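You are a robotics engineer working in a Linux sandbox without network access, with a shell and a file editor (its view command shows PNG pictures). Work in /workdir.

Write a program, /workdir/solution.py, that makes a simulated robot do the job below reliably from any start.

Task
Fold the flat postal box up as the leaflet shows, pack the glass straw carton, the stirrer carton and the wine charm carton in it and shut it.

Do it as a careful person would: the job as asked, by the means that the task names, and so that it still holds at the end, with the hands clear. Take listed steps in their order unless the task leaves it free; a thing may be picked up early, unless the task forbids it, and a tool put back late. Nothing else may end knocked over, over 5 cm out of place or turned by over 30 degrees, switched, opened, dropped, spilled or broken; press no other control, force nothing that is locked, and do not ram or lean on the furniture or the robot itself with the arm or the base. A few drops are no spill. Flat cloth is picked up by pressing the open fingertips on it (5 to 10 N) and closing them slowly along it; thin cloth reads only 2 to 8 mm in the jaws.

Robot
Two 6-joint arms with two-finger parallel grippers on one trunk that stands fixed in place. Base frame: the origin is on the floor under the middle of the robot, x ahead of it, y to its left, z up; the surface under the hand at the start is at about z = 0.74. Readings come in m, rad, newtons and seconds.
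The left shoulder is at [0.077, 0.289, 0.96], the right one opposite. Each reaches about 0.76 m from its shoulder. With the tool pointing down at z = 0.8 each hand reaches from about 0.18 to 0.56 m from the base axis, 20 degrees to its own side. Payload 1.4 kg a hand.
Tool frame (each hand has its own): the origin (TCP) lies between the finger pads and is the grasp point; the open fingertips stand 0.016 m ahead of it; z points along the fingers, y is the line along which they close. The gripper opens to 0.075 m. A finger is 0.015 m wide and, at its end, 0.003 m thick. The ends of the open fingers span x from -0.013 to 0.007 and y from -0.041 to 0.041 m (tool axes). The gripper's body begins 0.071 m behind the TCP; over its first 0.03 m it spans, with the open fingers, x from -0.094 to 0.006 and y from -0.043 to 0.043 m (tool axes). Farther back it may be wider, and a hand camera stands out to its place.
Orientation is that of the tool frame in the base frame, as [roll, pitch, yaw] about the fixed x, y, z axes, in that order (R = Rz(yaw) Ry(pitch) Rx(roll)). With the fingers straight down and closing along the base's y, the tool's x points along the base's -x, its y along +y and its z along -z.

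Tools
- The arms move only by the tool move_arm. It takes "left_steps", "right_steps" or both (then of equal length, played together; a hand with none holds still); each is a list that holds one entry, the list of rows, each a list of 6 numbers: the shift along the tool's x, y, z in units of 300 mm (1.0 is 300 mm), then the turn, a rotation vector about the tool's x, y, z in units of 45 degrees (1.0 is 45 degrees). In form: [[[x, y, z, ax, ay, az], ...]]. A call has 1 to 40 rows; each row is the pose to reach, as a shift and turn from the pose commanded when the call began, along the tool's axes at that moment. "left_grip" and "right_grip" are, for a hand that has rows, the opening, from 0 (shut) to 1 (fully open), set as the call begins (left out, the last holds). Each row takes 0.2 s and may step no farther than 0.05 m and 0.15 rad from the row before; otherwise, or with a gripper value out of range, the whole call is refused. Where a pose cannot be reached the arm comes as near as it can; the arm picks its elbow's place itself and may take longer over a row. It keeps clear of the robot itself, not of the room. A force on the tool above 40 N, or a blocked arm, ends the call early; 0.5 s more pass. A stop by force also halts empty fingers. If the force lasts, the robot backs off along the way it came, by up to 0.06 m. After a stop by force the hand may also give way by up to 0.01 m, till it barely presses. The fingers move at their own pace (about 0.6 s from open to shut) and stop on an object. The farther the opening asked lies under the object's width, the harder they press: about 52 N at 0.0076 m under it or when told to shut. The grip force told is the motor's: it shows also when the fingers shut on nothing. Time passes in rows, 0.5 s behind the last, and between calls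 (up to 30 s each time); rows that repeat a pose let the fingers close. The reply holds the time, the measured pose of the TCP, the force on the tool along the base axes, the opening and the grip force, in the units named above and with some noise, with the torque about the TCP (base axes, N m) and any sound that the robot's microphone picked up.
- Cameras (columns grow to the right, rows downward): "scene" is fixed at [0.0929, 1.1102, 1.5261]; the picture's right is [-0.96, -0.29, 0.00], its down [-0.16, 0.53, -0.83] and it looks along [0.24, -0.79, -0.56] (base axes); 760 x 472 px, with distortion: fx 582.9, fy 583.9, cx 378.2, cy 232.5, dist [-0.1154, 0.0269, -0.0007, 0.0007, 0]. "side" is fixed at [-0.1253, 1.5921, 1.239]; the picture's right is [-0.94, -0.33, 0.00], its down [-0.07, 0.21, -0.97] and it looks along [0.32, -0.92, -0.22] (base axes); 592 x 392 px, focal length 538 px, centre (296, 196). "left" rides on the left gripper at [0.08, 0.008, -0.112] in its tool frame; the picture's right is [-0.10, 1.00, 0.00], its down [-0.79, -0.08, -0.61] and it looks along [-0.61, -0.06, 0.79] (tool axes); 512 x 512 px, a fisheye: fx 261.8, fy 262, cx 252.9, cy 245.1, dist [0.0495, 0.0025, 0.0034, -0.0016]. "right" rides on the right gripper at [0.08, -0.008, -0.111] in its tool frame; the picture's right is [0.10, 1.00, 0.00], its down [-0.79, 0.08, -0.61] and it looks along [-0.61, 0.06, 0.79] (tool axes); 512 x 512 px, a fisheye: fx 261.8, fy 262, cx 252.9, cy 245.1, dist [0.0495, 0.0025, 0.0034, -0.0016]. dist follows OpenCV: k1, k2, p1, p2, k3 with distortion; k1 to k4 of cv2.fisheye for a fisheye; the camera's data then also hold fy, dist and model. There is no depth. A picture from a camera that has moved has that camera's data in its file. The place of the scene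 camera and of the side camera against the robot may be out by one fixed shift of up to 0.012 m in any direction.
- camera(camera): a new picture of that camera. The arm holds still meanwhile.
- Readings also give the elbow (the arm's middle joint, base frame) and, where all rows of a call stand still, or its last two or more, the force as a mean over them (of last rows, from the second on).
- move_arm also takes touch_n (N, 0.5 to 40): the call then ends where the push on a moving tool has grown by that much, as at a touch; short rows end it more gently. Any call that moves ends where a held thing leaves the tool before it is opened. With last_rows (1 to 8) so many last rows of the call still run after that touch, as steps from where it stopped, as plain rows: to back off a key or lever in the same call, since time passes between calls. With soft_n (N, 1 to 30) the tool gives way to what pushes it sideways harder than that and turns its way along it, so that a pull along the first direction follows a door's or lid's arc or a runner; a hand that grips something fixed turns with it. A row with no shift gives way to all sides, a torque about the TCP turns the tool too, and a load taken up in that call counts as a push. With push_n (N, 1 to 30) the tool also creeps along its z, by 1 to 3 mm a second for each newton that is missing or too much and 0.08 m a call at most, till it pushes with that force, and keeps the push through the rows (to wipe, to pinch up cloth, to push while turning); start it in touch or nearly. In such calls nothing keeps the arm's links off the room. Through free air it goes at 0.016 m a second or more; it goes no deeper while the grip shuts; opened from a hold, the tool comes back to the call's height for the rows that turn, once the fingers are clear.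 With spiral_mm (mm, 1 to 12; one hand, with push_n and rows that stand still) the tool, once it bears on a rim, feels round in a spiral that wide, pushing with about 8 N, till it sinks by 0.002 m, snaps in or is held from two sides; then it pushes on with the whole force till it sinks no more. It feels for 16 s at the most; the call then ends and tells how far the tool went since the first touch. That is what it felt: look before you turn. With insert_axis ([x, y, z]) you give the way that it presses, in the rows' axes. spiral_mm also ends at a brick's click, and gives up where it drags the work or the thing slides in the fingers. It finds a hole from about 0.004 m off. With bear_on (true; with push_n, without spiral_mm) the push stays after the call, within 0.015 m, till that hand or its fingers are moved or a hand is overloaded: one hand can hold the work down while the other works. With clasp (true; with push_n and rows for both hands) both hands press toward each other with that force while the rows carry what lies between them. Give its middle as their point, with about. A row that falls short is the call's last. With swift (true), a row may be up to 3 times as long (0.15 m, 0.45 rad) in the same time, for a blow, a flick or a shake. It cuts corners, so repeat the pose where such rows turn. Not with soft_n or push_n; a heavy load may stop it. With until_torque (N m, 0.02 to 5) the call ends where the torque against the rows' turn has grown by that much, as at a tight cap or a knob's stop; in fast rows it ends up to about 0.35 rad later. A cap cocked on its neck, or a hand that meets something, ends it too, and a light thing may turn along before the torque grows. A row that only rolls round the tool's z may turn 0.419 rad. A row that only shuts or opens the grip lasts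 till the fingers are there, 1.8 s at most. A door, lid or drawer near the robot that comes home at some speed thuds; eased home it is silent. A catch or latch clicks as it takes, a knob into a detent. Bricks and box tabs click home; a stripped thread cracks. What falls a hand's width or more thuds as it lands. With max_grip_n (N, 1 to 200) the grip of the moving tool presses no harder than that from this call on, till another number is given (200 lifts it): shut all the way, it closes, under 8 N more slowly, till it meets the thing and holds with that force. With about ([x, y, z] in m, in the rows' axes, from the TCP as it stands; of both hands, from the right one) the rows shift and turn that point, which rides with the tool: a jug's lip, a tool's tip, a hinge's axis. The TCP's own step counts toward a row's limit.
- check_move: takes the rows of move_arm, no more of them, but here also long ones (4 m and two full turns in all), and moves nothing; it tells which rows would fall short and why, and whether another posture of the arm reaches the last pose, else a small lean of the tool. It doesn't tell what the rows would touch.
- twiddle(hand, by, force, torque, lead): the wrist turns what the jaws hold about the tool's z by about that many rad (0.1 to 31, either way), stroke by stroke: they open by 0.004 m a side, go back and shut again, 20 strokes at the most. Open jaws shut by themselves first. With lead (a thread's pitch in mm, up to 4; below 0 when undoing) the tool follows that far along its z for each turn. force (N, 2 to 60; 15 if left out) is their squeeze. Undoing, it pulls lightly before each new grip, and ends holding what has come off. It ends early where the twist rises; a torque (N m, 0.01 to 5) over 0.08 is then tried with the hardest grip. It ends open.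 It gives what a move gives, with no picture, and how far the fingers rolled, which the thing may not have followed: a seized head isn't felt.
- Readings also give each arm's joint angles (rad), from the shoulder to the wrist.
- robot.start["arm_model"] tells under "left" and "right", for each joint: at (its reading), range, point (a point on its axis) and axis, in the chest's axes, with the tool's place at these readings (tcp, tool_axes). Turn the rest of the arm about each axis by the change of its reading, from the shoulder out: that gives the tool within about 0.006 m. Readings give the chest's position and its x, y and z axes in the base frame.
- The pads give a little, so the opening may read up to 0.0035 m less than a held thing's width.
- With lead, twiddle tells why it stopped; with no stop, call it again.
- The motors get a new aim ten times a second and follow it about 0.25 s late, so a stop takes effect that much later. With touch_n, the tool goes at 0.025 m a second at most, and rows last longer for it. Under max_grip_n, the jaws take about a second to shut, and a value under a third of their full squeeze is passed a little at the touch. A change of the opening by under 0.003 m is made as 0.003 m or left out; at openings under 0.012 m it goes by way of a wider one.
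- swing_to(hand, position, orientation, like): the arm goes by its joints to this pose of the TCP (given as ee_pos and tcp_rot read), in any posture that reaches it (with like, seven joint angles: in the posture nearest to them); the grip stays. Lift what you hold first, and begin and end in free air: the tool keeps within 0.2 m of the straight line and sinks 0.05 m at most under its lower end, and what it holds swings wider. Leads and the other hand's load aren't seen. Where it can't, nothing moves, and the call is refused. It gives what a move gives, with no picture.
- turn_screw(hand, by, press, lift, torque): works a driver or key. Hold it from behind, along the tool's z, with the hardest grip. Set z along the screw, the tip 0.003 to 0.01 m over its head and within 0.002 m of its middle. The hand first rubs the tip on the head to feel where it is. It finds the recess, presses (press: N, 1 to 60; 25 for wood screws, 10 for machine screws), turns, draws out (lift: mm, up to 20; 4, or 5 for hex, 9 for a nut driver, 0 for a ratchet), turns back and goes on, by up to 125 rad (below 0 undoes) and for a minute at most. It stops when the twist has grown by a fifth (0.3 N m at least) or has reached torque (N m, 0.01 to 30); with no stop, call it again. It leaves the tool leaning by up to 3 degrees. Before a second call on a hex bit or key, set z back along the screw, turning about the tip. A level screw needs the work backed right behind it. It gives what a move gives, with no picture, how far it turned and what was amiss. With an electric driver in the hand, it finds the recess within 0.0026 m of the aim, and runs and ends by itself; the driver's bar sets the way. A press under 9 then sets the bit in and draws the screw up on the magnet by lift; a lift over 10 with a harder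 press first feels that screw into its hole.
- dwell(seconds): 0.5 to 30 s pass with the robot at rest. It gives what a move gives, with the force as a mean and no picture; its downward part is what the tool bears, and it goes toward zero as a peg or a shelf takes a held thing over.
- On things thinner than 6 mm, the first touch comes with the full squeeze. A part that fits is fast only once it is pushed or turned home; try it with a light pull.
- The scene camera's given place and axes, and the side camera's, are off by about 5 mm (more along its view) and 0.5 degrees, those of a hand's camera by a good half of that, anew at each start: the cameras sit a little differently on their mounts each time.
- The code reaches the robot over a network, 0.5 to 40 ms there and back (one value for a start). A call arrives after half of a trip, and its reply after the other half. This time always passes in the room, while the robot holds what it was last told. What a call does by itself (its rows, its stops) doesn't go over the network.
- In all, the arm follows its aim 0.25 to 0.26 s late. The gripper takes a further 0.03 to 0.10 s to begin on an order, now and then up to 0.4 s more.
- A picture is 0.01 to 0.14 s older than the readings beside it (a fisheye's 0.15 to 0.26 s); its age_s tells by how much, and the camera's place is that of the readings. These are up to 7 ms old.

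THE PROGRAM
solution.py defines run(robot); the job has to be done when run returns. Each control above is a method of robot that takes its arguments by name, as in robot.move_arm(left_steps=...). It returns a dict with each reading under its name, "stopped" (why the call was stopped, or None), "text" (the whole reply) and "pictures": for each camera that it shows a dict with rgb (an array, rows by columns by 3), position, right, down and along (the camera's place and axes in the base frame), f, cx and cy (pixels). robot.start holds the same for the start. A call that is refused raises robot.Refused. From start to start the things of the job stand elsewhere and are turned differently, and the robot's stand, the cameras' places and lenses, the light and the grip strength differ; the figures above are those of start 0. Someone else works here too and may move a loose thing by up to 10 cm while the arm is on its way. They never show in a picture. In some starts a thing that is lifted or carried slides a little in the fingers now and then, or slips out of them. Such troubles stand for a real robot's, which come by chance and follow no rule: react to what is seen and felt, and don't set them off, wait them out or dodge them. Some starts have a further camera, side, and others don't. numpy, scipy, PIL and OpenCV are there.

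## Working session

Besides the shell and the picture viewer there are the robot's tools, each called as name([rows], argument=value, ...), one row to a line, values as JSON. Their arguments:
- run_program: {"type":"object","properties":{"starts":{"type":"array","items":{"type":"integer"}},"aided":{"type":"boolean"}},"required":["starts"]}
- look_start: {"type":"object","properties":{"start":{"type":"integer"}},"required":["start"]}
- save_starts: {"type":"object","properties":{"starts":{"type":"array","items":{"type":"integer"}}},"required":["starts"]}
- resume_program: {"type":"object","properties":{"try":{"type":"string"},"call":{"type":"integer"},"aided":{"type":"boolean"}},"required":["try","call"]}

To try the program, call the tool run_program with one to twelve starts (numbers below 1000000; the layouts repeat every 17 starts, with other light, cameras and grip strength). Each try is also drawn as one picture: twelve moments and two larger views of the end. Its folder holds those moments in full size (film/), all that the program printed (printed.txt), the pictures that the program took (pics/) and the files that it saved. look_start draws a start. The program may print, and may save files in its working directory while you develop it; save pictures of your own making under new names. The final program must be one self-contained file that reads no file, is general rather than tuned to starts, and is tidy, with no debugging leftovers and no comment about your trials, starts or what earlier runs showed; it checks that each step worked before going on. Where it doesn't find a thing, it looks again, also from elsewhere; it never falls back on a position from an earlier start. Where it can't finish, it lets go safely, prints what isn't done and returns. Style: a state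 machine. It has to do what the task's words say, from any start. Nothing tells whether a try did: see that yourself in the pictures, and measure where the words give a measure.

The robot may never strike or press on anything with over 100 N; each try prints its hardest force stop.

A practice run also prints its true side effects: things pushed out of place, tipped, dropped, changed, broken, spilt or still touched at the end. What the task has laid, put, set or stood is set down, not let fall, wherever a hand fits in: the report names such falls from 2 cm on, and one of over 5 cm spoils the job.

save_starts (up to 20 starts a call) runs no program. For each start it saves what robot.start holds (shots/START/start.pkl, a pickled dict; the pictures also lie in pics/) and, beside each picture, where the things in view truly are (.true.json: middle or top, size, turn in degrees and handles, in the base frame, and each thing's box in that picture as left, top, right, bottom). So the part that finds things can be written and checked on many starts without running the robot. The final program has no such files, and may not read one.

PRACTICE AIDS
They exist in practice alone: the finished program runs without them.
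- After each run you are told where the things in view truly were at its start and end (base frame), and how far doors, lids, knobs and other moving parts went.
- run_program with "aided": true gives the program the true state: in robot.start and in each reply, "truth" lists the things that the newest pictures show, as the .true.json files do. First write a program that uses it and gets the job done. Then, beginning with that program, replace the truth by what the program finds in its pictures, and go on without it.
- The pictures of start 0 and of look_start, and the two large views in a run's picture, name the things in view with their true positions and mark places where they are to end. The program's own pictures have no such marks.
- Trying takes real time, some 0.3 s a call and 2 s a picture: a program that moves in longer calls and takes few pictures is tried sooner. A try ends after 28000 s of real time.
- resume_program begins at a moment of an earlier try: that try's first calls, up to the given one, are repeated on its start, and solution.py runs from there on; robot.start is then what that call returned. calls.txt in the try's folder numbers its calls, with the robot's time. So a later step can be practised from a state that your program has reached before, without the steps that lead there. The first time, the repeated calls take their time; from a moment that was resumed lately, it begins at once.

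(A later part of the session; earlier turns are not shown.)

```bash
cd /workdir/src; cat d4_scene.py e2_eyes.py d_room.py
```

```text
# ======================================================================== the cartons

LYING_SPREAD = np.array([0.02, 0.02, 0.002, 0.002, 0.002, 0.3])
HELD_SPREAD = np.array([0.006, 0.002, 0.004, 0.01, 0.05, 0.01])
Sighting = namedtuple('Sighting', 'merit pose size')
Load = namedtuple('Load', 'carton grip balls')


def silhouette(size, eye):
    """Points on the outline of a block that stands on the origin, as it is seen from `eye`."""
    facing = np.array([-1, 1])[:, None] * (eye - size * UP / 2) > size / 2
    points = []
    for axis, a, b in product(range(3), (0, 1), (0, 1)):
        first, second = (axis + 1) % 3, (axis + 2) % 3
        if facing[a, first] != facing[b, second]:
            shares = np.linspace(-0.42, 0.42, int(size[axis] / 0.01) + 3)
            points += [np.roll([share, a - 0.5, b - 0.5], axis) for share in shares]
    return (np.array(points) + UP / 2) * size


def unhidden(view, points, panels):
    """Which of the points neither an arm nor a panel hides."""
    rays = points - view.eye
    before_panels = cast(view.eye, unit(rays)[None], panels[None])[0][0] > norm(rays) - 0.008
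    return before_panels & view.shows(shrunk(view.open, 2), view.project(points))


class Carton:
    """A carton is known by its hue. Its frame lies under its middle, with x along it.

    `slot` is its place in the box, and `berth` its pose in the box's frame once it has been packed.
    """

    def __init__(self, name, size, hues, slot):
        self.name, self.size, self.hues, self.slot = name, np.array(size), hues, slot
        self.pose, self.berth = None, None

    def top(self, carton_pose):
        """Points all over its upper face."""
        return apply(carton_pose, np.mgrid[-0.45:0.45:12j, -0.35:0.35:4j, 1:2].reshape(3, -1).T * self.size)

    def gaps(self, points):
        local = apply(inverse(self.pose), points) - UP * self.size / 2
        return norm(np.maximum(np.abs(local) - self.size / 2, 0))

    def patches(self, view):
        """The patches of the carton's hue, closed over its print and its highlights."""
        hue, strength = view.colours(0.5)
        faint = view.open & (view.shade > 2.9) & (strength > 0.11) & ((hue - self.hues[0]) % 360 < np.ptp(self.hues))
        mask = ndimage.binary_propagation(shrunk(faint & (strength > 0.2), 1), mask=shrunk(faint, 1))
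        mask = joined(patches(shrunk(grown(mask, 4), 3), 60), mask)
        return [ndimage.binary_fill_holes(patch) for patch in patches(shrunk(grown(mask, 16), 16), 60)[:3]]

    def shows_at(self, carton_pose, view, panels):
        """Whether a view has the carton's hue on most of what it would show of it at that pose."""
        points = self.top(carton_pose)
        pixels = view.project(points)[unhidden(view, points, panels)]
        return len(pixels) > 12 and view.shows(joined(self.patches(view), view.open), pixels).mean() > 0.6

    @staticmethod
    def fitted(view, patch, size, guess, spread, panels):
        """The pose near the guess at which a block's outline runs round the patch. The box's panels may hide it."""
        inside, outside = (cv2.distanceTransform(np.uint8(mask), cv2.DIST_L2, 5) for mask in (patch, ~patch))
        distances, step = blur(outside - inside, 1), np.zeros(6)
        for window in (20, 10, 6, 4, 3, 2, 2):
            poses = np.array([guess @ nudge((step + change) * spread) for change in 0.04 * np.eye(7, 6, -1)])
            points = apply(poses, silhouette(size, apply(inverse(poses[0]), view.eye)))
            seen, misses = unhidden(view, points[0], panels), sample(distances, view.project(points))
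            slopes, weights = (misses[1:] - misses[0]) / 0.04, seen / (1 + (misses[0] / window) ** 2) ** 2
            step -= np.linalg.solve((slopes * weights) @ slopes.T + np.eye(6), (slopes * weights) @ misses[0] + step)
        hits = seen & (np.abs(misses[0]) < 2.5)
        return Sighting(hits.mean() - 0.5 * (seen & ~hits).mean(), guess @ nudge(step * spread), size)

    def sightings(self, view, panels):
        """How the carton might lie to show as it does: on its broad face, or on its narrow one."""
        length, (height, width) = self.size[0], sorted(self.size[1:])
        for patch, size in product(self.patches(view), np.array([[length, width, height], [length, height, width]])):
            spots = view.on_level(np.argwhere(patch)[:, ::-1], TABLE + 0.003 + 0.7 * size[2])
            middle, (first, second), turn = cv2.minAreaRect(np.float32(spots[:, :2] * 1000))
            guess = pose(np.r_[middle, 3] / 1000 + UP * TABLE, about(UP, turn + 90 * (first < second)))
            guesses = [guess] if max(first, second) > 400 * length else []
            if self.pose is not None and norm(self.pose[:2, 3] - guess[:2, 3]) < 0.04:
                guesses.append(on_table(place_of(self.pose)) @ pose(UP * 0.003))
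            for guess in guesses:
                sighting = self.fitted(view, patch, size, guess, LYING_SPREAD, panels)
                yield sighting._replace(merit=sighting.merit - 0.15 * (size[2] > height) - norm(view.eye - guess[:3, 3]) / 5)


# ======================================================================== all that is known

class Scene:
    """The arms, the box, the cartons and the room round them, as far as they have been seen."""

    def __init__(self, start):
        self.arms = {hand: Arm(hand, start) for hand in SIDE}
        self.tracker, self.carried = Tracker(self.arms), None
        self.cartons = [Carton('glass straw carton', (0.125, 0.04, 0.019), (155, 210), (0.007, 0)),
                        Carton('stirrer carton', (0.115, 0.034, 0.018), (-90, -36), (0.003, -0.05)),
                        Carton('wine charm carton', (0.075, 0.045, 0.02), (-32, 25), (0.003, 0.054))]
        self.furniture = self.room = Room(TALLEST, (0, 0.2))

    @property
    def box(self):
        return on_table(self.tracker.belief.state[PLACE])

    @property
    def angles(self):
        return angles_in(self.tracker.belief.state)

    @property
    def panels(self):
        return poses_in(self.tracker.belief.state)

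    def find(self, carton, views, least_merit=0.35):
        """Place a carton where the best of the views shows it; returns whether any does."""
        sightings = [sighting for view in views for sighting in carton.sightings(view, self.panels)]
        merit, found, size = max(sightings, key=lambda sighting: sighting.merit, default=(0, None, None))
        if merit < least_merit:
            return False
        place = place_of(found)
        if carton.pose is not None and carton.pose[:3, 0] @ found[:3, 0] < 0:
            place[2] += 180
        carton.pose, carton.size = on_table(place) @ pose(UP * 0.004), size
        self.note_cartons()
        return True

    def in_box(self, carton):
        if carton.pose is None or self.angles['front'] < 80:
            return False
        return (np.abs(apply(inverse(self.box), carton.pose[:3, 3])[:2]) < [0.06, 0.09]).all()

    def furnish(self, views):
        self.furniture = Room.carved([view for view in views if view.arm])
        middles = [carton.pose[:3, 3] for carton in self.cartons if carton.pose is not None]
        if middles:
            self.furniture = self.furniture.with_tray(np.mean(middles, 0))
        self.note_cartons()

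    def others(self, carton):
        """The other cartons whose places are known; those that are packed go along with the box."""
        for other in self.cartons:
            if other.berth is not None:
                other.pose = self.box @ other.berth
        return [other for other in self.cartons if other is not carton and other.pose is not None]

    def note_cartons(self):
        lying = self.others(self.carried and self.carried.carton)
        self.room = self.furniture.with_cartons([carton for carton in lying if not self.in_box(carton)])

    def bed(self, carton):
        """The height at which a carton comes to lie in its slot: on the floor, or on one that has fallen there."""
        outline = apply(self.box, carton.top(pose([*carton.slot, -0.01])))
        return CARD + max([other.size[2] for other in self.others(carton) if other.gaps(outline).min() < 0.008], default=0)

    def pick_up(self, carton, grip):
        balls = np.array(list(product((-0.4, 0, 0.4), (-0.3, 0.3), [0.5]))) * carton.size
        self.carried = Load(carton, grip, apply(inverse(grip.tool), balls))
        self.note_cartons()

    def see_grip(self, view):
        """Correct the grip for how far the carried carton has slid lengthwise in the jaws."""
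        carton, grip, _ = self.carried
        guess = view.arm.tool @ inverse(grip.tool)
        sightings = [carton.fitted(view, patch, carton.size, guess, HELD_SPREAD, self.panels) for patch in carton.patches(view)]
        best = max(sightings, key=lambda sighting: sighting.merit, default=None)
        if best and best.merit > 0.3:
            slid = (inverse(guess) @ best.pose)[0, 3]
            self.pick_up(carton, grip.shifted(-X * slid * (abs(slid) > 0.003)))


# ======================================================================== looking

CAMERAS = ('scene', 'left', 'right')
Viewpoints = namedtuple('Viewpoints', 'ways joints eyes')


class Eyes:
    """Takes the hand cameras to where they see what is in question, and hands their views to the scene."""

    def __init__(self, hands, scene):
        self.hands, self.scene, self.tracker = hands, scene, scene.tracker

    def views(self, *cameras):
        self.hands.wait(0.5)
        return [View(camera, self.hands.picture(camera), self.scene.arms) for camera in cameras]

    def overviews(self):
        """Views of the whole table by all cameras, from ever other places."""
        for aside, turn in ((0, 0), (0.1, 30), (-0.08, -30)):
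            for hand, side in SIDE.items():
                self.hands.travel(hand, Way(PARK[hand].point + Y * aside * side, about(UP, turn * side) @ PARK[hand].axes))
            yield self.views(*CAMERAS)

    def viewpoints(self, hand, targets):
        """Ways in which the hand points at one of the targets from free air."""
        leans = [lean(*angles) for angles in product(range(0, 360, 30), (8, 24, 40), range(0, 360, 45))]
        ways = [Way(target - axes[:, 2] * distance, axes) for target, axes, distance in product(targets, leans, (0.1, 0.17))]
        tools = np.array([way.tool for way in ways])
        joints, margins = solve_arm(hand, tools)
        numbers = np.flatnonzero(margins > 0.15)
        balls = arm_balls(hand, joints[numbers], WIDE)
        gaps = np.minimum(panel_gaps(balls, self.scene.panels).min(1), self.scene.room.gaps(balls))
        gaps = np.minimum((gaps - RADII).min(1), apart(balls, self.hands[OTHER[hand]].balls) - 0.02)
        numbers = numbers[gaps > 0.03]
        return Viewpoints([ways[number] for number in numbers], joints[numbers], apply(tools[numbers], LENS))

    def middle(self, name):
        return apply(self.scene.panels[NUMBER[name]], [*PANELS[name].outline.mean(0), 0])

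    # ---- the first look round

    def survey(self):
        """Find the blank, learn the arms' faults from views all round it, and map what else is on the table."""
        views = self.find_box()
        self.scene.furnish(views)
        for hand in SIDE:
            views += self.tour(hand)
        if not self.tracker.calibrate(views):
            raise Trouble('the views of the blank do not agree')
        for carton in self.scene.cartons:
            self.scene.find(carton, views)
        self.scene.furnish(views)

    def tour(self, hand):
        """Views of the blank in five postures that differ as much as they can."""
        ways, joints, _ = self.viewpoints(hand, [self.middle(name) for name in ('front', 'floor', 'lid')])
        chosen, views = [], []
        for _ in range(min(len(ways), 5)):
            postures = np.vstack([self.hands[hand].joints, joints[chosen]])
            chosen.append(cdist(joints, postures, w=[2, 2, 2, 1, 1, 0.4]).min(1).argmax())
        for number in sorted(chosen, key=lambda number: joints[number, -1]):
            self.hands.travel(hand, ways[number], WIDE)
            views += self.views(hand)
        self.hands.park(hand)
        return views

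    # ---- the box

    def find_box(self):
        for views in self.overviews():
            if self.tracker.search(views):
                return views
        raise Trouble('the box is not to be seen')

    def look(self, hand):
        """Look at the box from where the hand stands, and search for it if it is not where it was."""
        views = self.views(hand)
        if not (self.tracker.follow(views[0]) or self.tracker.search(views + self.views('scene', OTHER[hand]))):
            self.tracker.lost = True
            raise Trouble('the box is not where it was')
        return views[0]

    def confirm(self, hand):
        """Look from where the hand stands, to be sure that the box is still where the plan has it."""
        before = place_of(self.scene.box)
        view = self.look(hand)
        if effort(before, place_of(self.scene.box)) > 0.02:
            raise Trouble('the box has been moved')
        return view

    def in_sight(self, points, eyes, arm):
        """For each of the eyes, which of the points it would see past the box's panels and an arm."""
        distances, rays = norm(points - eyes[:, None]), unit(points - eyes[:, None])
        seen = cast(eyes[:, None, None], rays, self.scene.panels[None])[0] > distances - 0.004
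        balls = arm.balls[0, BULK] - eyes[:, None]
        nearest = np.clip(rays @ balls.swapaxes(1, 2), 0, distances[..., None])
        return seen & (dot(balls, balls)[:, None] - nearest ** 2 > (RADII[BULK] + 0.012) ** 2).all(-1)

    def telling(self, name, eyes, arm):
        """How well each of the eyes would see a panel turn: from 0 to 1."""
        panels, chosen = self.scene.panels, np.isin(PIECES.panel, [NUMBER[part] for part in with_children(name)])
        chosen = np.flatnonzero(chosen)[::1 + chosen.sum() // 40]
        own, (crease, _, _, axis) = panels[PIECES.panel[chosen]], hinge(name, self.scene.angles)
        points, ends = (apply(own, (PIECES.middle + PIECES.half * k)[chosen, None])[:, 0] for k in (0, 1))
        motions = cross(self.scene.box[:3, :3] @ axis, points - apply(self.scene.box, crease))
        rays = points - eyes[:, None]
        levers = dot(unit(cross(rays, ends - points)), motions) / norm(rays)
        told = np.minimum(levers ** 2 / 0.04, 1) * self.in_sight(points, eyes, arm)
        return np.sqrt(np.minimum(told.sum(1) / 14, 1))

    def approach(self, target, worth):
        """Bring a hand to where its view is worth the most, without a long way and from a new side; returns it."""
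        options = []
        for hand in SIDE:
            ways, joints, eyes = self.viewpoints(hand, [target])
            if ways:
                scores = 4 * worth(eyes, self.hands[OTHER[hand]]) - 0.3 * norm(joints - self.hands[hand].joints)
                scores += 10 * cdist(eyes, [NOTHING] + [view.eye for view in self.tracker.views]).min(1).clip(0, 0.15)
                options.append((scores.max(), hand, ways[scores.argmax()]))
        if not options:
            raise Trouble('no hand gets a view of the box')
        _, hand, way = max(options, key=lambda option: option[0])
        self.hands.travel(hand, way, WIDE)
        return hand

    def inspect(self):
        """See where the box lies, and how the panels stand that are in doubt."""
        def worth(eyes, arm):
            return np.mean([self.telling(name, eyes, arm) for name in names], 0)

        for count in range(5):
            names = list(self.tracker.doubts) or ['floor']
            self.look(self.approach(np.mean([self.middle(name) for name in names], 0), worth))
            if count:
                self.tracker.resolve(0.9 if count < 3 else 0)
            if not self.tracker.doubts:
                break

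    # ---- the cartons

    def look_into_box(self, cartons):
        """A view in which the places of these cartons in the box show well."""
        def worth(eyes, arm):
            return 2 * self.in_sight(points, eyes, arm).mean(1)

        points = np.vstack([carton.top(self.scene.box @ pose([*carton.slot, CARD])) for carton in cartons])[::5]
        return self.look(self.approach(self.middle('floor'), worth))

    def find_carton(self, carton):
        seen = []
        for views in self.overviews():
            seen += views + [self.look_into_box(self.scene.cartons)]
            if self.scene.find(carton, seen[-4:]):
                return
        if not self.scene.find(carton, seen, 0.1):
            raise Trouble(f'the {carton.name} is not to be seen')

    def confirm_carton(self, hand, carton):
        """Look from over a carton, to be sure that it still lies where the plan has it."""
        before, size, views = carton.pose, carton.size, self.views(hand)
        if not self.scene.find(carton, views, 0.45) and not carton.shows_at(before, views[0], self.scene.panels):
            carton.pose = None
            raise Trouble(f'the {carton.name} is not where it was')
        if effort(place_of(before), place_of(carton.pose)) > 0.04 or size[1] != carton.size[1]:
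            raise Trouble(f'the {carton.name} has been moved')

    def check_packed(self):
        """See that the packed cartons lie in their berths; those that do not have to be found anew."""
        unseen = [carton for carton in self.scene.cartons if carton.berth is not None]
        self.tracker.expect({})
        for _ in range(3):
            view, box = self.look_into_box(unseen), self.scene.box
            unseen = [carton for carton in unseen if not carton.shows_at(box @ carton.berth, view, self.scene.panels)]
            if not unseen:
                break
        for carton in unseen:
            carton.pose = carton.berth = None


# ======================================================================== what stands round the box

CELL, CORNER = 0.01, np.array([-0.1, -0.8, TABLE])
CELLS = CORNER + (np.moveaxis(np.indices((110, 170, 32)), 0, -1) + 0.5) * CELL
COLUMNS, LEVELS = CELLS[:, :, 0], CELLS[0, 0, :, 2] - TABLE
BODY = (CELLS[..., 0] < 0.165) & (np.abs(CELLS[..., 1]) < 0.515) & (np.abs(CELLS[..., 2] - 0.862) < 0.048)
TALLEST = np.where(COLUMNS[..., 0] > 0.58, 0.25, 0.05)      # only the leaflet, at the back, stands upright


class Room:
    """How far each place over the table is from the robot's body and from the things on the table."""

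    def __init__(self, heights, edge):
        """`heights` tells how high each column is filled; the table's near edge is x = edge[0] * y + edge[1]."""
        self.heights, self.edge = heights, edge
        self.distances = (ndimage.distance_transform_edt((LEVELS > heights[..., None]) & ~BODY) - 0.5) * CELL

    @classmethod
    def carved(cls, views):
        """The room that is left when all is cut away through which some view shows the table or the flat blank."""
        levels, heights = np.r_[0, LEVELS[2::2]], np.full(COLUMNS.shape[:2], np.inf)
        points = np.float32(COLUMNS[:, :, None] * [1, 1, 0] + np.multiply.outer(TABLE + levels, UP))
        for view in views:
            free = view.shows(view.table, view.project(points))
            heights = np.minimum(heights, np.where(free, levels, np.inf).min(-1))
        bare, (x, y, _) = heights == 0, np.moveaxis(COLUMNS, -1, 0)
        rows = np.flatnonzero(bare.any(0) & (np.abs(y[0] - 0.1) < 0.5))
        if len(rows) < 20:
            raise Trouble('too little of the table is to be seen')
        edge = siegelslopes(x[bare.argmax(0)[rows], 0] - CELL, y[0, rows])[:2]
        heights = np.minimum(heights, TALLEST) * (x > np.polyval(edge, y))
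        return cls(ndimage.grey_opening(heights, 4), edge)

    def with_tray(self, middle):
        """The pictures do not show how low the tray is, but the cartons that lie on it do."""
        on_tray = norm(COLUMNS[..., :2] - middle[:2]) < 0.17
        return Room(np.where(on_tray, np.minimum(self.heights, 0.027), self.heights), self.edge)

    def with_cartons(self, cartons):
        heights = self.heights
        for carton in cartons:
            under = (np.abs(apply(inverse(carton.pose), COLUMNS)) < carton.size / 2 + 0.005)[..., :2].all(-1)
            heights = np.maximum(heights, under * (carton.size[2] + 0.007))
        return Room(heights, self.edge)

    def gaps(self, points):
        index = np.clip(((points - CORNER) / CELL).astype(int), 0, np.array(self.distances.shape) - 1)
        overhead = np.maximum(points[..., 2] - TABLE - LEVELS[-1], 0)
        return self.distances[index[..., 0], index[..., 1], index[..., 2]] + overhead

    def behind_edge(self, points):
        return points[..., 0] - np.polyval(self.edge, points[..., 1])
```

```bash
cd /workdir/src; cat e_motion.py f_planner.py
```

```text
# ======================================================================== motion

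PARK = {hand: Way([0.37, 0.08 + 0.31 * side, 1.03], about(Y, -20) @ DOWN) for hand, side in SIDE.items()}
EASY_JOINTS = LIMITS[0] + [0.12, 0.12, 0.8, 0.12, 0.12, 0.12], LIMITS[1] - 0.12


def rows_between(start, end):
    """Commanded poses from start to end, each within what one row may do."""
    change = inverse(start) @ end
    shift, turn = change[:3, 3], rotation_vector(change[:3, :3])
    count = int(max(norm(shift) / 0.048, norm(turn) / 0.145)) + 1
    return [start @ nudge(np.r_[shift, turn] * (k + 1) / count) for k in range(count)]


def row_of(change):
    return np.r_[change[:3, 3] / 0.3, rotation_vector(change[:3, :3]) / (np.pi / 4)].tolist()


class Hands:
    """Moves the two arms: round what stands on the table, and against the card with a given force."""

    def __init__(self, robot, scene):
        self.robot, self.scene, self.arms = robot, scene, scene.arms
        self.time, self.heard = robot.start['time'], ''
        self.random = np.random.default_rng(0)

    def __getitem__(self, hand):
        return self.arms[hand]

    def call(self, control, **arguments):
        try:
            reply = getattr(self.robot, control)(**arguments)
        except self.robot.Refused as refusal:
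            raise Trouble(f'{control} was refused: {refusal}') from refusal
        self.time = reply['time']
        self.heard += str(reply.get('heard', ''))
        for arm in self.arms.values():
            arm.read(reply)
        return reply

    def wait(self, seconds):
        self.call('dwell', seconds=seconds)

    def picture(self, camera):
        return self.robot.camera(camera=camera)['pictures'][camera]

    def move(self, paths, grips=None, step=0.025, turn=0.1, sense=None, **options):
        """Take each hand through its list of ways; `grips` are openings that are set as the move begins."""
        commands = {}
        for hand, ways in paths.items():
            arm, poses = self[hand], [self[hand].command]
            for goal in ways:
                for way in arm.way.steps_to(goal, step, turn):
                    poses += rows_between(poses[-1], arm.aim(way, sense))
            commands[hand] = poses[1:]
        self.play(commands, grips or {}, options)

    def play(self, commands, grips, options):
        """Send commanded poses to the robot, and go on with them where a call ends early for no grave reason."""
        while commands:
            count = max(map(len, commands.values()))
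            commands = {hand: poses + poses[-1:] * (count - len(poses)) for hand, poses in commands.items()}
            arguments, done = dict(options), min(count, 40)
            for hand, poses in commands.items():
                arguments[hand + '_steps'] = [[row_of(row) for row in inverse(self[hand].command) @ poses[:done]]]
                if hand in grips:
                    self[hand].grip = grips[hand]
                    arguments[hand + '_grip'] = grips[hand] / WIDE
            reply, grips = self.call('move_arm', **arguments), {}
            slip = re.search(r'row (\d+).*left the tool', reply['stopped'] or '')
            if slip and not self.scene.carried:
                done = min(int(slip[1]), done) - 1
                commands = {hand: commands.get(hand, [arm.command] * count) for hand, arm in self.arms.items()}
                for arm in self.arms.values():
                    arm.command, arm.adrift = arm.reading, True
            else:
                done = self.rows_played(reply, done)
                for hand, poses in commands.items():
                    self[hand].command = poses[done - 1]
            commands = {hand: rows_between(self[hand].command, poses[done]) + poses[done + 1:]
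                        for hand, poses in commands.items() if done < count}

    def rows_played(self, reply, sent):
        """Raises Trouble if the call was stopped, or if an arm fell well short of the row with which it ended."""
        shorts = np.array(re.findall(r'row (\d+):[^;]*; short by ([\d.]+) m and ([\d.]+) rad', reply['text']), float)
        if reply['stopped'] or (shorts.reshape(-1, 3)[:, 1:] > [0.02, 0.12]).any():
            for arm in self.arms.values():
                arm.forget_aim()
            raise Trouble(reply['stopped'] or 'an arm fell short of its way')
        for arm in self.arms.values():
            arm.adrift |= len(shorts) > 0
        return int(shorts[0, 0]) if len(shorts) else sent

    def grip(self, hand, opening, force=200):
        self.play({hand: [self[hand].command] * 3}, {hand: opening}, {'max_grip_n': force})

    def settle(self, hand):
        """Give the arm its aim outright, since shifts from an unknown command would keep its error."""
        arm = self[hand]
        command = arm.aim(arm.way)
        like = np.insert(arm.joints, 2, 0).tolist()
        orientation = Rotation.from_matrix(command[:3, :3]).as_euler('xyz').tolist()
        reply = self.call('swing_to', hand=hand, position=command[:3, 3].tolist(), orientation=orientation, like=like)
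        arm.command, arm.adrift = command, False
        self.rows_played(reply, 0)

    def route(self, hand, goal, opening):
        """Ways to the goal that keep clear of the box, the other arm and everything else."""
        scene, start = self.scene, self[hand].way
        other, panels = self[OTHER[hand]].balls, scene.box @ panel_poses(scene.angles)

        def clearance(joints):
            balls, radii = arm_balls(hand, joints, opening), RADII
            between_arms = apart(balls, other) - 0.015
            if scene.carried:
                load = apply(links_at(hand, joints).tool, scene.carried.balls)
                balls, radii = np.hstack([balls, load]), np.r_[RADII, [0.015] * load.shape[1]]
            gaps = np.minimum(panel_gaps(balls, panels).min(1), np.minimum(scene.room.gaps(balls), balls[..., 2] - TABLE))
            return np.minimum((gaps - radii).min(1), between_arms), balls[:, 0]

        def raised(way, shift):
            return np.clip(solve_arm(hand, way.shifted(shift).tool)[0], *EASY_JOINTS)

        def detours():
            yield []
            park = raised(PARK[hand], NOTHING)
            for height in (0.05, 0.11, 0.18):
                first, last = raised(start, UP * height), raised(goal, UP * height)
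                yield from ([first], [last], [first, last], [first, park, last])
            for k in range(150):
                shifts = self.random.normal([0, 0.04 * SIDE[hand], 0.1], 0.06, (2, 3))
                yield [raised(start, shifts[0])] + [park] * (k % 2) + [raised(goal, shifts[1])]

        ends = solve_arm(hand, np.array([start.tool, goal.tool]))[0]
        (end_gaps, end_tips), best, least_lack = clearance(ends), None, 0.012
        for detour in detours():
            corners, path = [ends[0], *detour, ends[1]], []
            for a, b in zip(corners, corners[1:]):
                count = int(np.abs((b - a) * [1.5, 1.5, 1.3, 1, 1, 0.6]).max() / 0.07) + 1
                path += list(np.linspace(a, b, count + 1)[1:])
            gaps, tips = clearance(np.array(path))
            lack = (np.minimum(0.022, (end_gaps + 0.2 * cdist(tips, end_tips)).min(1)) - 0.003 - gaps).max()
            if lack < least_lack:
                best, least_lack = np.array(path), lack
            if lack <= 0:
                break
        if best is None:
            raise Trouble(f'there is no free way for the {hand} arm')
        return [Way(apply(tool, goal.at), tool[:3, :3], at=goal.at) for tool in links_at(hand, best).tool]

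    def travel(self, hand, goal, opening=None):
        arm = self[hand]
        if opening is not None and opening < arm.grip:
            self.grip(hand, opening)
        grips = {} if opening in (None, arm.grip) else {hand: opening}
        ways = self.route(hand, goal, max(arm.opening, opening or 0))
        self.move({hand: ways}, grips, step=0.04, turn=0.14)
        if arm.adrift:
            self.settle(hand)

    def park(self, hand):
        if norm(self[hand].way.tool - PARK[hand].tool).max() > 0.002:
            self.travel(hand, PARK[hand])

    def press(self, hand, way):
        """Come down on a way from above, gently, and then push with its force."""
        above = [way.shifted(UP * height) for height in (0.012, 0.005, 0.001)]
        self.move({hand: above + [way.pushing(-UP * 3), way]})

    def lift(self, hand, height=0.06):
        way = self[hand].way.shifted()
        self.move({hand: [way, way, way.shifted(UP * height)]})

    def follow(self, hand, stops, leeway, step=0.008):
        """Go through the stops, and make up for the arm's give by up to `leeway` along each of the box's axes."""
        arm, axes, ahead = self[hand], self.scene.box[:3, :3], np.zeros(3)
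        for stop in stops:
            most = np.array(leeway(stop))
            for attempt in range(5):
                ahead = np.clip(ahead, -most, most)
                grips = {} if stop.opening == arm.grip else {hand: stop.opening}
                self.move({hand: [stop.way.adjusted(axes @ ahead)]}, grips, step=step)
                error = (arm.point - stop.way.point) @ axes
                ahead -= 0.7 * error
                if norm(error[most > 0.01]) < 0.004 + 0.001 * attempt:
                    break

    def push_round(self, hand, stops, name, step=0.006, keep=0.6, most=8):
        """Turn a panel through the stops, in steps from where the hand has got to, with the force that it takes.

        Returns whether the hand came to the end without slipping off.
        """
        arm, ways = self[hand], [stop.way for stop in stops]
        normals = [self.scene.box[:3, :3] @ hinge(name, stop.angles).normal for stop in stops]
        marks = np.cumsum([0] + [norm(b.point - apply(a.tool, b.at)) for a, b in zip(ways, ways[1:])])
        end = marks[-1]

        def place(distance):
            position = np.interp(distance, marks, np.arange(len(ways)))
            i = min(int(position), len(ways) - 2)
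            share = position - i
            return ways[i].toward(ways[i + 1], share), unit(normals[i] * (1 - share) + normals[i + 1] * share)

        aim, extra, offset = 0, 0, NOTHING
        for count in range(int(end / step * 1.6) + 12):
            way, normal = place(aim)
            before, after = place(min(aim, end - 0.002) - 0.004)[0], place(aim + 0.002)[0]
            tangent = unit(after.point - apply(before.tool, after.at))
            sense = (solve_arm(hand, after.tool)[0] - solve_arm(hand, before.tool)[0]) / 0.002 if count else None
            self.move({hand: [way.adjusted(offset, normal * extra)]}, step=step * 1.5, sense=sense)
            lag = (way.point - arm.point) @ tangent
            aside = arm.point - way.point + lag * tangent
            if norm(aside) > 0.016 or lag < -0.025:
                return False
            if aim == end and lag < 0.003:
                return True
            if count:
                stiffness = 1 / ((jacobian(hand, arm.joints)[:, :3] @ normal) ** 2 / STIFFNESS).sum()
                extra = np.clip(extra + 0.6 * max(200, stiffness) * lag, -3, most)
            offset, aim = aside * keep, min(max(aim - lag, 0) + step, end)
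        return False


# ======================================================================== the planner
# A step offers each hand many options, as stops in the box's frame. The planner picks those that
# the arms reach and that leave the most room, and finds a better place for the box if there are none.

Stop = namedtuple('Stop', 'phase way opening angles')
Option = namedtuple('Option', 'merit touch stops detail', defaults=[None])
Fits = namedtuple('Fits', 'numbers merits rooms shares balls')
Plan = namedtuple('Plan', 'score worker holder')
LEAST_ROOM, AMPLE_ROOM = 0.003, 0.02
THINGS = 'things'


def rating(merits, rooms):
    return np.where(rooms > LEAST_ROOM, merits + np.minimum(rooms / AMPLE_ROOM, 1), -np.inf)


class Stance:
    """An option that a hand has taken up; `share` is the part of the forces that the arm is strong enough for."""

    def __init__(self, hand, option, share):
        self.hand, self.option, self.share = hand, option, share

    def path(self, scene):
        """The stops by their phase, for the box as it is now."""
        path = defaultdict(list)
        for stop in self.option.stops(scene.angles):
            way = stop.way.adjusted(NOTHING, stop.way.force * (self.share - 1)).within(scene.box)
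            path[stop.phase].append(stop._replace(way=way))
        return path


def ways_of(*phases):
    return [stop.way for stops in phases for stop in stops]


class Choices:
    """The options of one hand in which its gripper clears the box, as arrays over option and stop."""

    def __init__(self, options, angles, presses=False):
        paths = [list(option.stops(angles)) for option in options]

        def table(value):
            return np.array([[value(stop) for stop in path] for path in paths])

        tools, openings = table(lambda stop: stop.way.tool), table(lambda stop: stop.opening)
        poses, wrenches = table(lambda stop: panel_poses(stop.angles)), table(lambda stop: stop.way.wrench)
        balls = gripper_balls(tools, openings)
        gaps = panel_gaps(balls.astype(np.float32), poses.astype(np.float32)).min(1) - GRIPPER[:, 3]
        touched = np.array([[name in option.touch for name in PANELS] for option in options])
        gaps[..., :FINGERS] += np.where(touched, 1, 0.004)[..., None]
        rooms = np.minimum(gaps.min((1, 2)), (balls[..., 2] - GRIPPER[:, 3])[..., FINGERS:].min((1, 2)))
        kept = np.flatnonzero(rooms > LEAST_ROOM)
        self.options, self.presses = [options[number] for number in kept], presses
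        self.merits, self.rooms = np.array([option.merit for option in self.options]), rooms[kept]
        self.tools, self.openings, self.poses, self.wrenches = tools[kept], openings[kept], poses[kept], wrenches[kept]
        self.together = np.array([stop.phase not in ('above', 'alone') for stop in paths[0]])
        self.among_things = THINGS in options[0].touch

    def hopes(self, hand, boxes):
        """For poses of the box, a rating that no option passes there."""
        stops = np.unique(np.linspace(0, self.together.sum() - 1, 4).astype(int))
        margins = solve_arm(hand, boxes[:, None, None] @ self.tools[:, self.together][:, stops])[1].min(2)
        return rating(self.merits, np.minimum(self.rooms, 0.1 * margins)).max(1, initial=-np.inf)

    def fits(self, hand, box, room, most):
        """The best options with the box at that pose, the very best first."""
        joints, margins = solve_arm(hand, box @ self.tools)
        numbers = np.flatnonzero(0.1 * margins.min(1) > LEAST_ROOM)
        joints, merits, shares = joints[numbers], self.merits[numbers], np.ones(len(numbers))
        wrenches = self.wrenches[numbers] @ np.kron(np.eye(2), box[:3, :3].T)
        jacobians = jacobian(hand, joints)
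        gives = (jacobians @ wrenches[..., None])[..., 0] / STIFFNESS
        if self.presses:
            shares = np.minimum(1, 0.1 / norm(gives[:, 1, None] @ jacobians[:, 1, :, :3])[:, 0])
            merits = merits + 2 * (shares - 1)
        loaded = joints + gives * shares[:, None, None]
        rooms = np.minimum(self.rooms[numbers], 0.1 * np.minimum(margins[numbers], limit_margin(loaded)).min(1))
        best = np.argsort(-rating(merits, rooms))[:most]
        numbers, joints, loaded = numbers[best], joints[best], loaded[best]

        balls = arm_balls(hand, joints, self.openings[numbers])
        links = slice(len(GRIPPER), len(GRIPPER) + 3)
        around = room.gaps(balls) - RADII
        around[..., :FINGERS] += 1 if self.among_things else 0.004
        beyond_edge = np.where(balls[..., 0, 2] < TABLE + 0.008, room.behind_edge(balls[..., 0, :]), 1)
        to_panels = panel_gaps(balls[..., links, :], box @ self.poses[numbers]).min(2) - RADII[links]
        over_table = (balls[..., 2] - RADII - TABLE)[..., FINGERS:]
        rooms = np.min([rooms[best], beyond_edge.min(1)] + [g.min((1, 2)) for g in (around, to_panels, over_table)], 0)

        hardest = norm(self.wrenches[..., :3]).sum(0).argmax()
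        pushing = arm_balls(hand, loaded[:, [hardest]], self.openings[numbers][:, [hardest]])
        balls = np.concatenate([balls[:, self.together], pushing], 1)
        ratings = rating(merits[best], rooms)
        order = np.argsort(-ratings)[:np.isfinite(ratings).sum()]
        return Fits(numbers[order], merits[best][order], rooms[order], shares[best][order], balls[order])

    def best(self, box, room):
        """The best rating that either hand gets with the box at that pose."""
        fits = [self.fits(hand, box, room, 20) for hand in SIDE]
        return max(rating(fit.merits, fit.rooms).max(initial=-np.inf) for fit in fits)

    def stance(self, hand, fits, index):
        return Stance(hand, self.options[fits.numbers[index]], fits.shares[index])


class Step:
    """The choices of the working hand and of the one that holds the box, and the place that suits them best."""

    def __init__(self, work, hold=None, home=None, hands=tuple(SIDE), in_line=0):
        self.work, self.hold, self.home, self.hands, self.in_line = work, hold, home, hands, in_line

    def hopes(self, boxes):
        return np.max([self.work.hopes(hand, boxes) + (self.hold.hopes(OTHER[hand], boxes) if self.hold else 1)
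                       for hand in self.hands], 0)

    def plan(self, box, room, least=-np.inf):
        """The best plan that scores more than `least`, or None."""
        best = None
        for hand in self.hands:
            workers = self.work.fits(hand, box, room, 40)
            if len(workers.numbers):
                plans = self.pairs(hand, workers, box, room, least) if self.hold else self.alone(hand, workers)
                for plan in plans:
                    if plan.score > least:
                        best, least = plan, plan.score
        return best

    def alone(self, hand, workers):
        yield Plan(rating(workers.merits, workers.rooms)[0] + 1, self.work.stance(hand, workers, 0), None)

    def pairs(self, hand, workers, box, room, least):
        """Ever better plans in which the other hand holds the box, clear of the working one."""
        holders = self.hold.fits(OTHER[hand], box, room, 300)
        hopes, sideways = rating(holders.merits, holders.rooms), self.hold.tools[holders.numbers, 1, 1, 3]
        for index, score in enumerate(rating(workers.merits, workers.rooms)):
            offsets = self.in_line * np.abs(sideways - self.work.tools[workers.numbers[index], -1, 1, 3])
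            for first in range(0, len(hopes), 20):
                if score + hopes[first] <= least:
                    break
                part = slice(first, first + 20)
                spare = apart(holders.balls[part], workers.balls[index, ::-2]).min(1) - 0.02
                scores = score + rating(holders.merits[part], np.minimum(holders.rooms[part], spare)) - offsets[part]
                if scores.max() > least:
                    least = scores.max()
                    yield Plan(least, self.work.stance(hand, workers, index),
                               self.hold.stance(OTHER[hand], holders, first + scores.argmax()))


def places_between(start, goals, count=25):
    change = goals - start
    change[..., 2] = wrap(change[..., 2])
    return start + change[..., None, :] * np.linspace(0, 1, count)[:, None]


class Ground:
    """The places to which the box can be slid."""

    def __init__(self, scene):
        self.room, self.outline, self.here = scene.room, outline_points(scene.angles), place_of(scene.box)
        self.margin = min(0.02, self.clearance(self.here) - 0.003)

    def clearance(self, places):
        boxes = on_table(places)
        floor = apply(boxes, np.c_[PANELS['floor'].outline, np.zeros(4)])
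        return np.minimum(self.room.gaps(apply(boxes, self.outline)).min(-1), self.room.behind_edge(floor).min(-1))

    def stations(self, home):
        """Free places round `home`, the nearest first."""
        shifts = product(np.arange(-8, 9) * 0.025, np.arange(-14, 9) * 0.025, np.arange(-180, 180, 12))
        places = np.array(list(shifts)) + home
        places = places[self.clearance(places) > 0.02]
        return places[np.argsort(effort(home, places))]

    def path_to(self, goal):
        """Places on a free way to the goal, straight or round one corner; None if there is no such way."""
        corners = np.vstack([(self.here + places_between(self.here, goal)[-1]) / 2, self.stations(goal)])
        corners = corners[np.argsort(effort(self.here, corners) + effort(goal, corners), kind='stable')]
        for some in np.array_split(corners[:3000], 30):
            paths = np.hstack([places_between(self.here, some, 15), places_between(goal, some, 15)[:, -2::-1]])
            free = self.clearance(paths).min(1) > self.margin
            if free.any():
                return paths[free.argmax()]
        return None


def better_place(step, scene, least):
    """The way to a place where the step scores more than `least`, after a charge for being far from its home."""
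    ground, best = Ground(scene), None
    places = ground.stations(step.home)
    for some in np.array_split(places[:1500], 10):
        charges = 4 * effort(step.home, some)
        hopes = step.hopes(on_table(some)) - charges if len(some) else []
        for index in np.argsort(hopes)[::-1][:8]:
            plan = hopes[index] > least and step.plan(on_table(some[index]), scene.room, least + charges[index])
            path = ground.path_to(some[index]) if plan else None
            if path is not None:
                best, least = path, plan.score - charges[index] + 0.05
        if best is not None and least > 1 - charges.max():
            break
    return best


def best_slide(choices, places, scene):
    """The grip in which one hand takes the box farthest along the places, and the places that it gets to."""
    slides = []
    for hand in SIDE:
        fits = choices.fits(hand, scene.box, scene.room, 20)
        for index, number in enumerate(fits.numbers):
            joints, margins = solve_arm(hand, on_table(places)[:, None] @ choices.tools[number])
            gaps = (scene.room.gaps(arm_balls(hand, joints, choices.openings[number])) - RADII).min(-1)
            rooms = np.minimum.accumulate(np.minimum(0.1 * margins, gaps).min(1))
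            count = np.count_nonzero(rooms > 2 * LEAST_ROOM)
            if count > 2:
                score = 6 * count / len(places) + rating(fits.merits[index], min(fits.rooms[index], rooms[count - 1]))
                slides.append((score, choices.stance(hand, fits, index), places[:count]))
    return max(slides, key=lambda slide: slide[0])[1:] if slides else None
```

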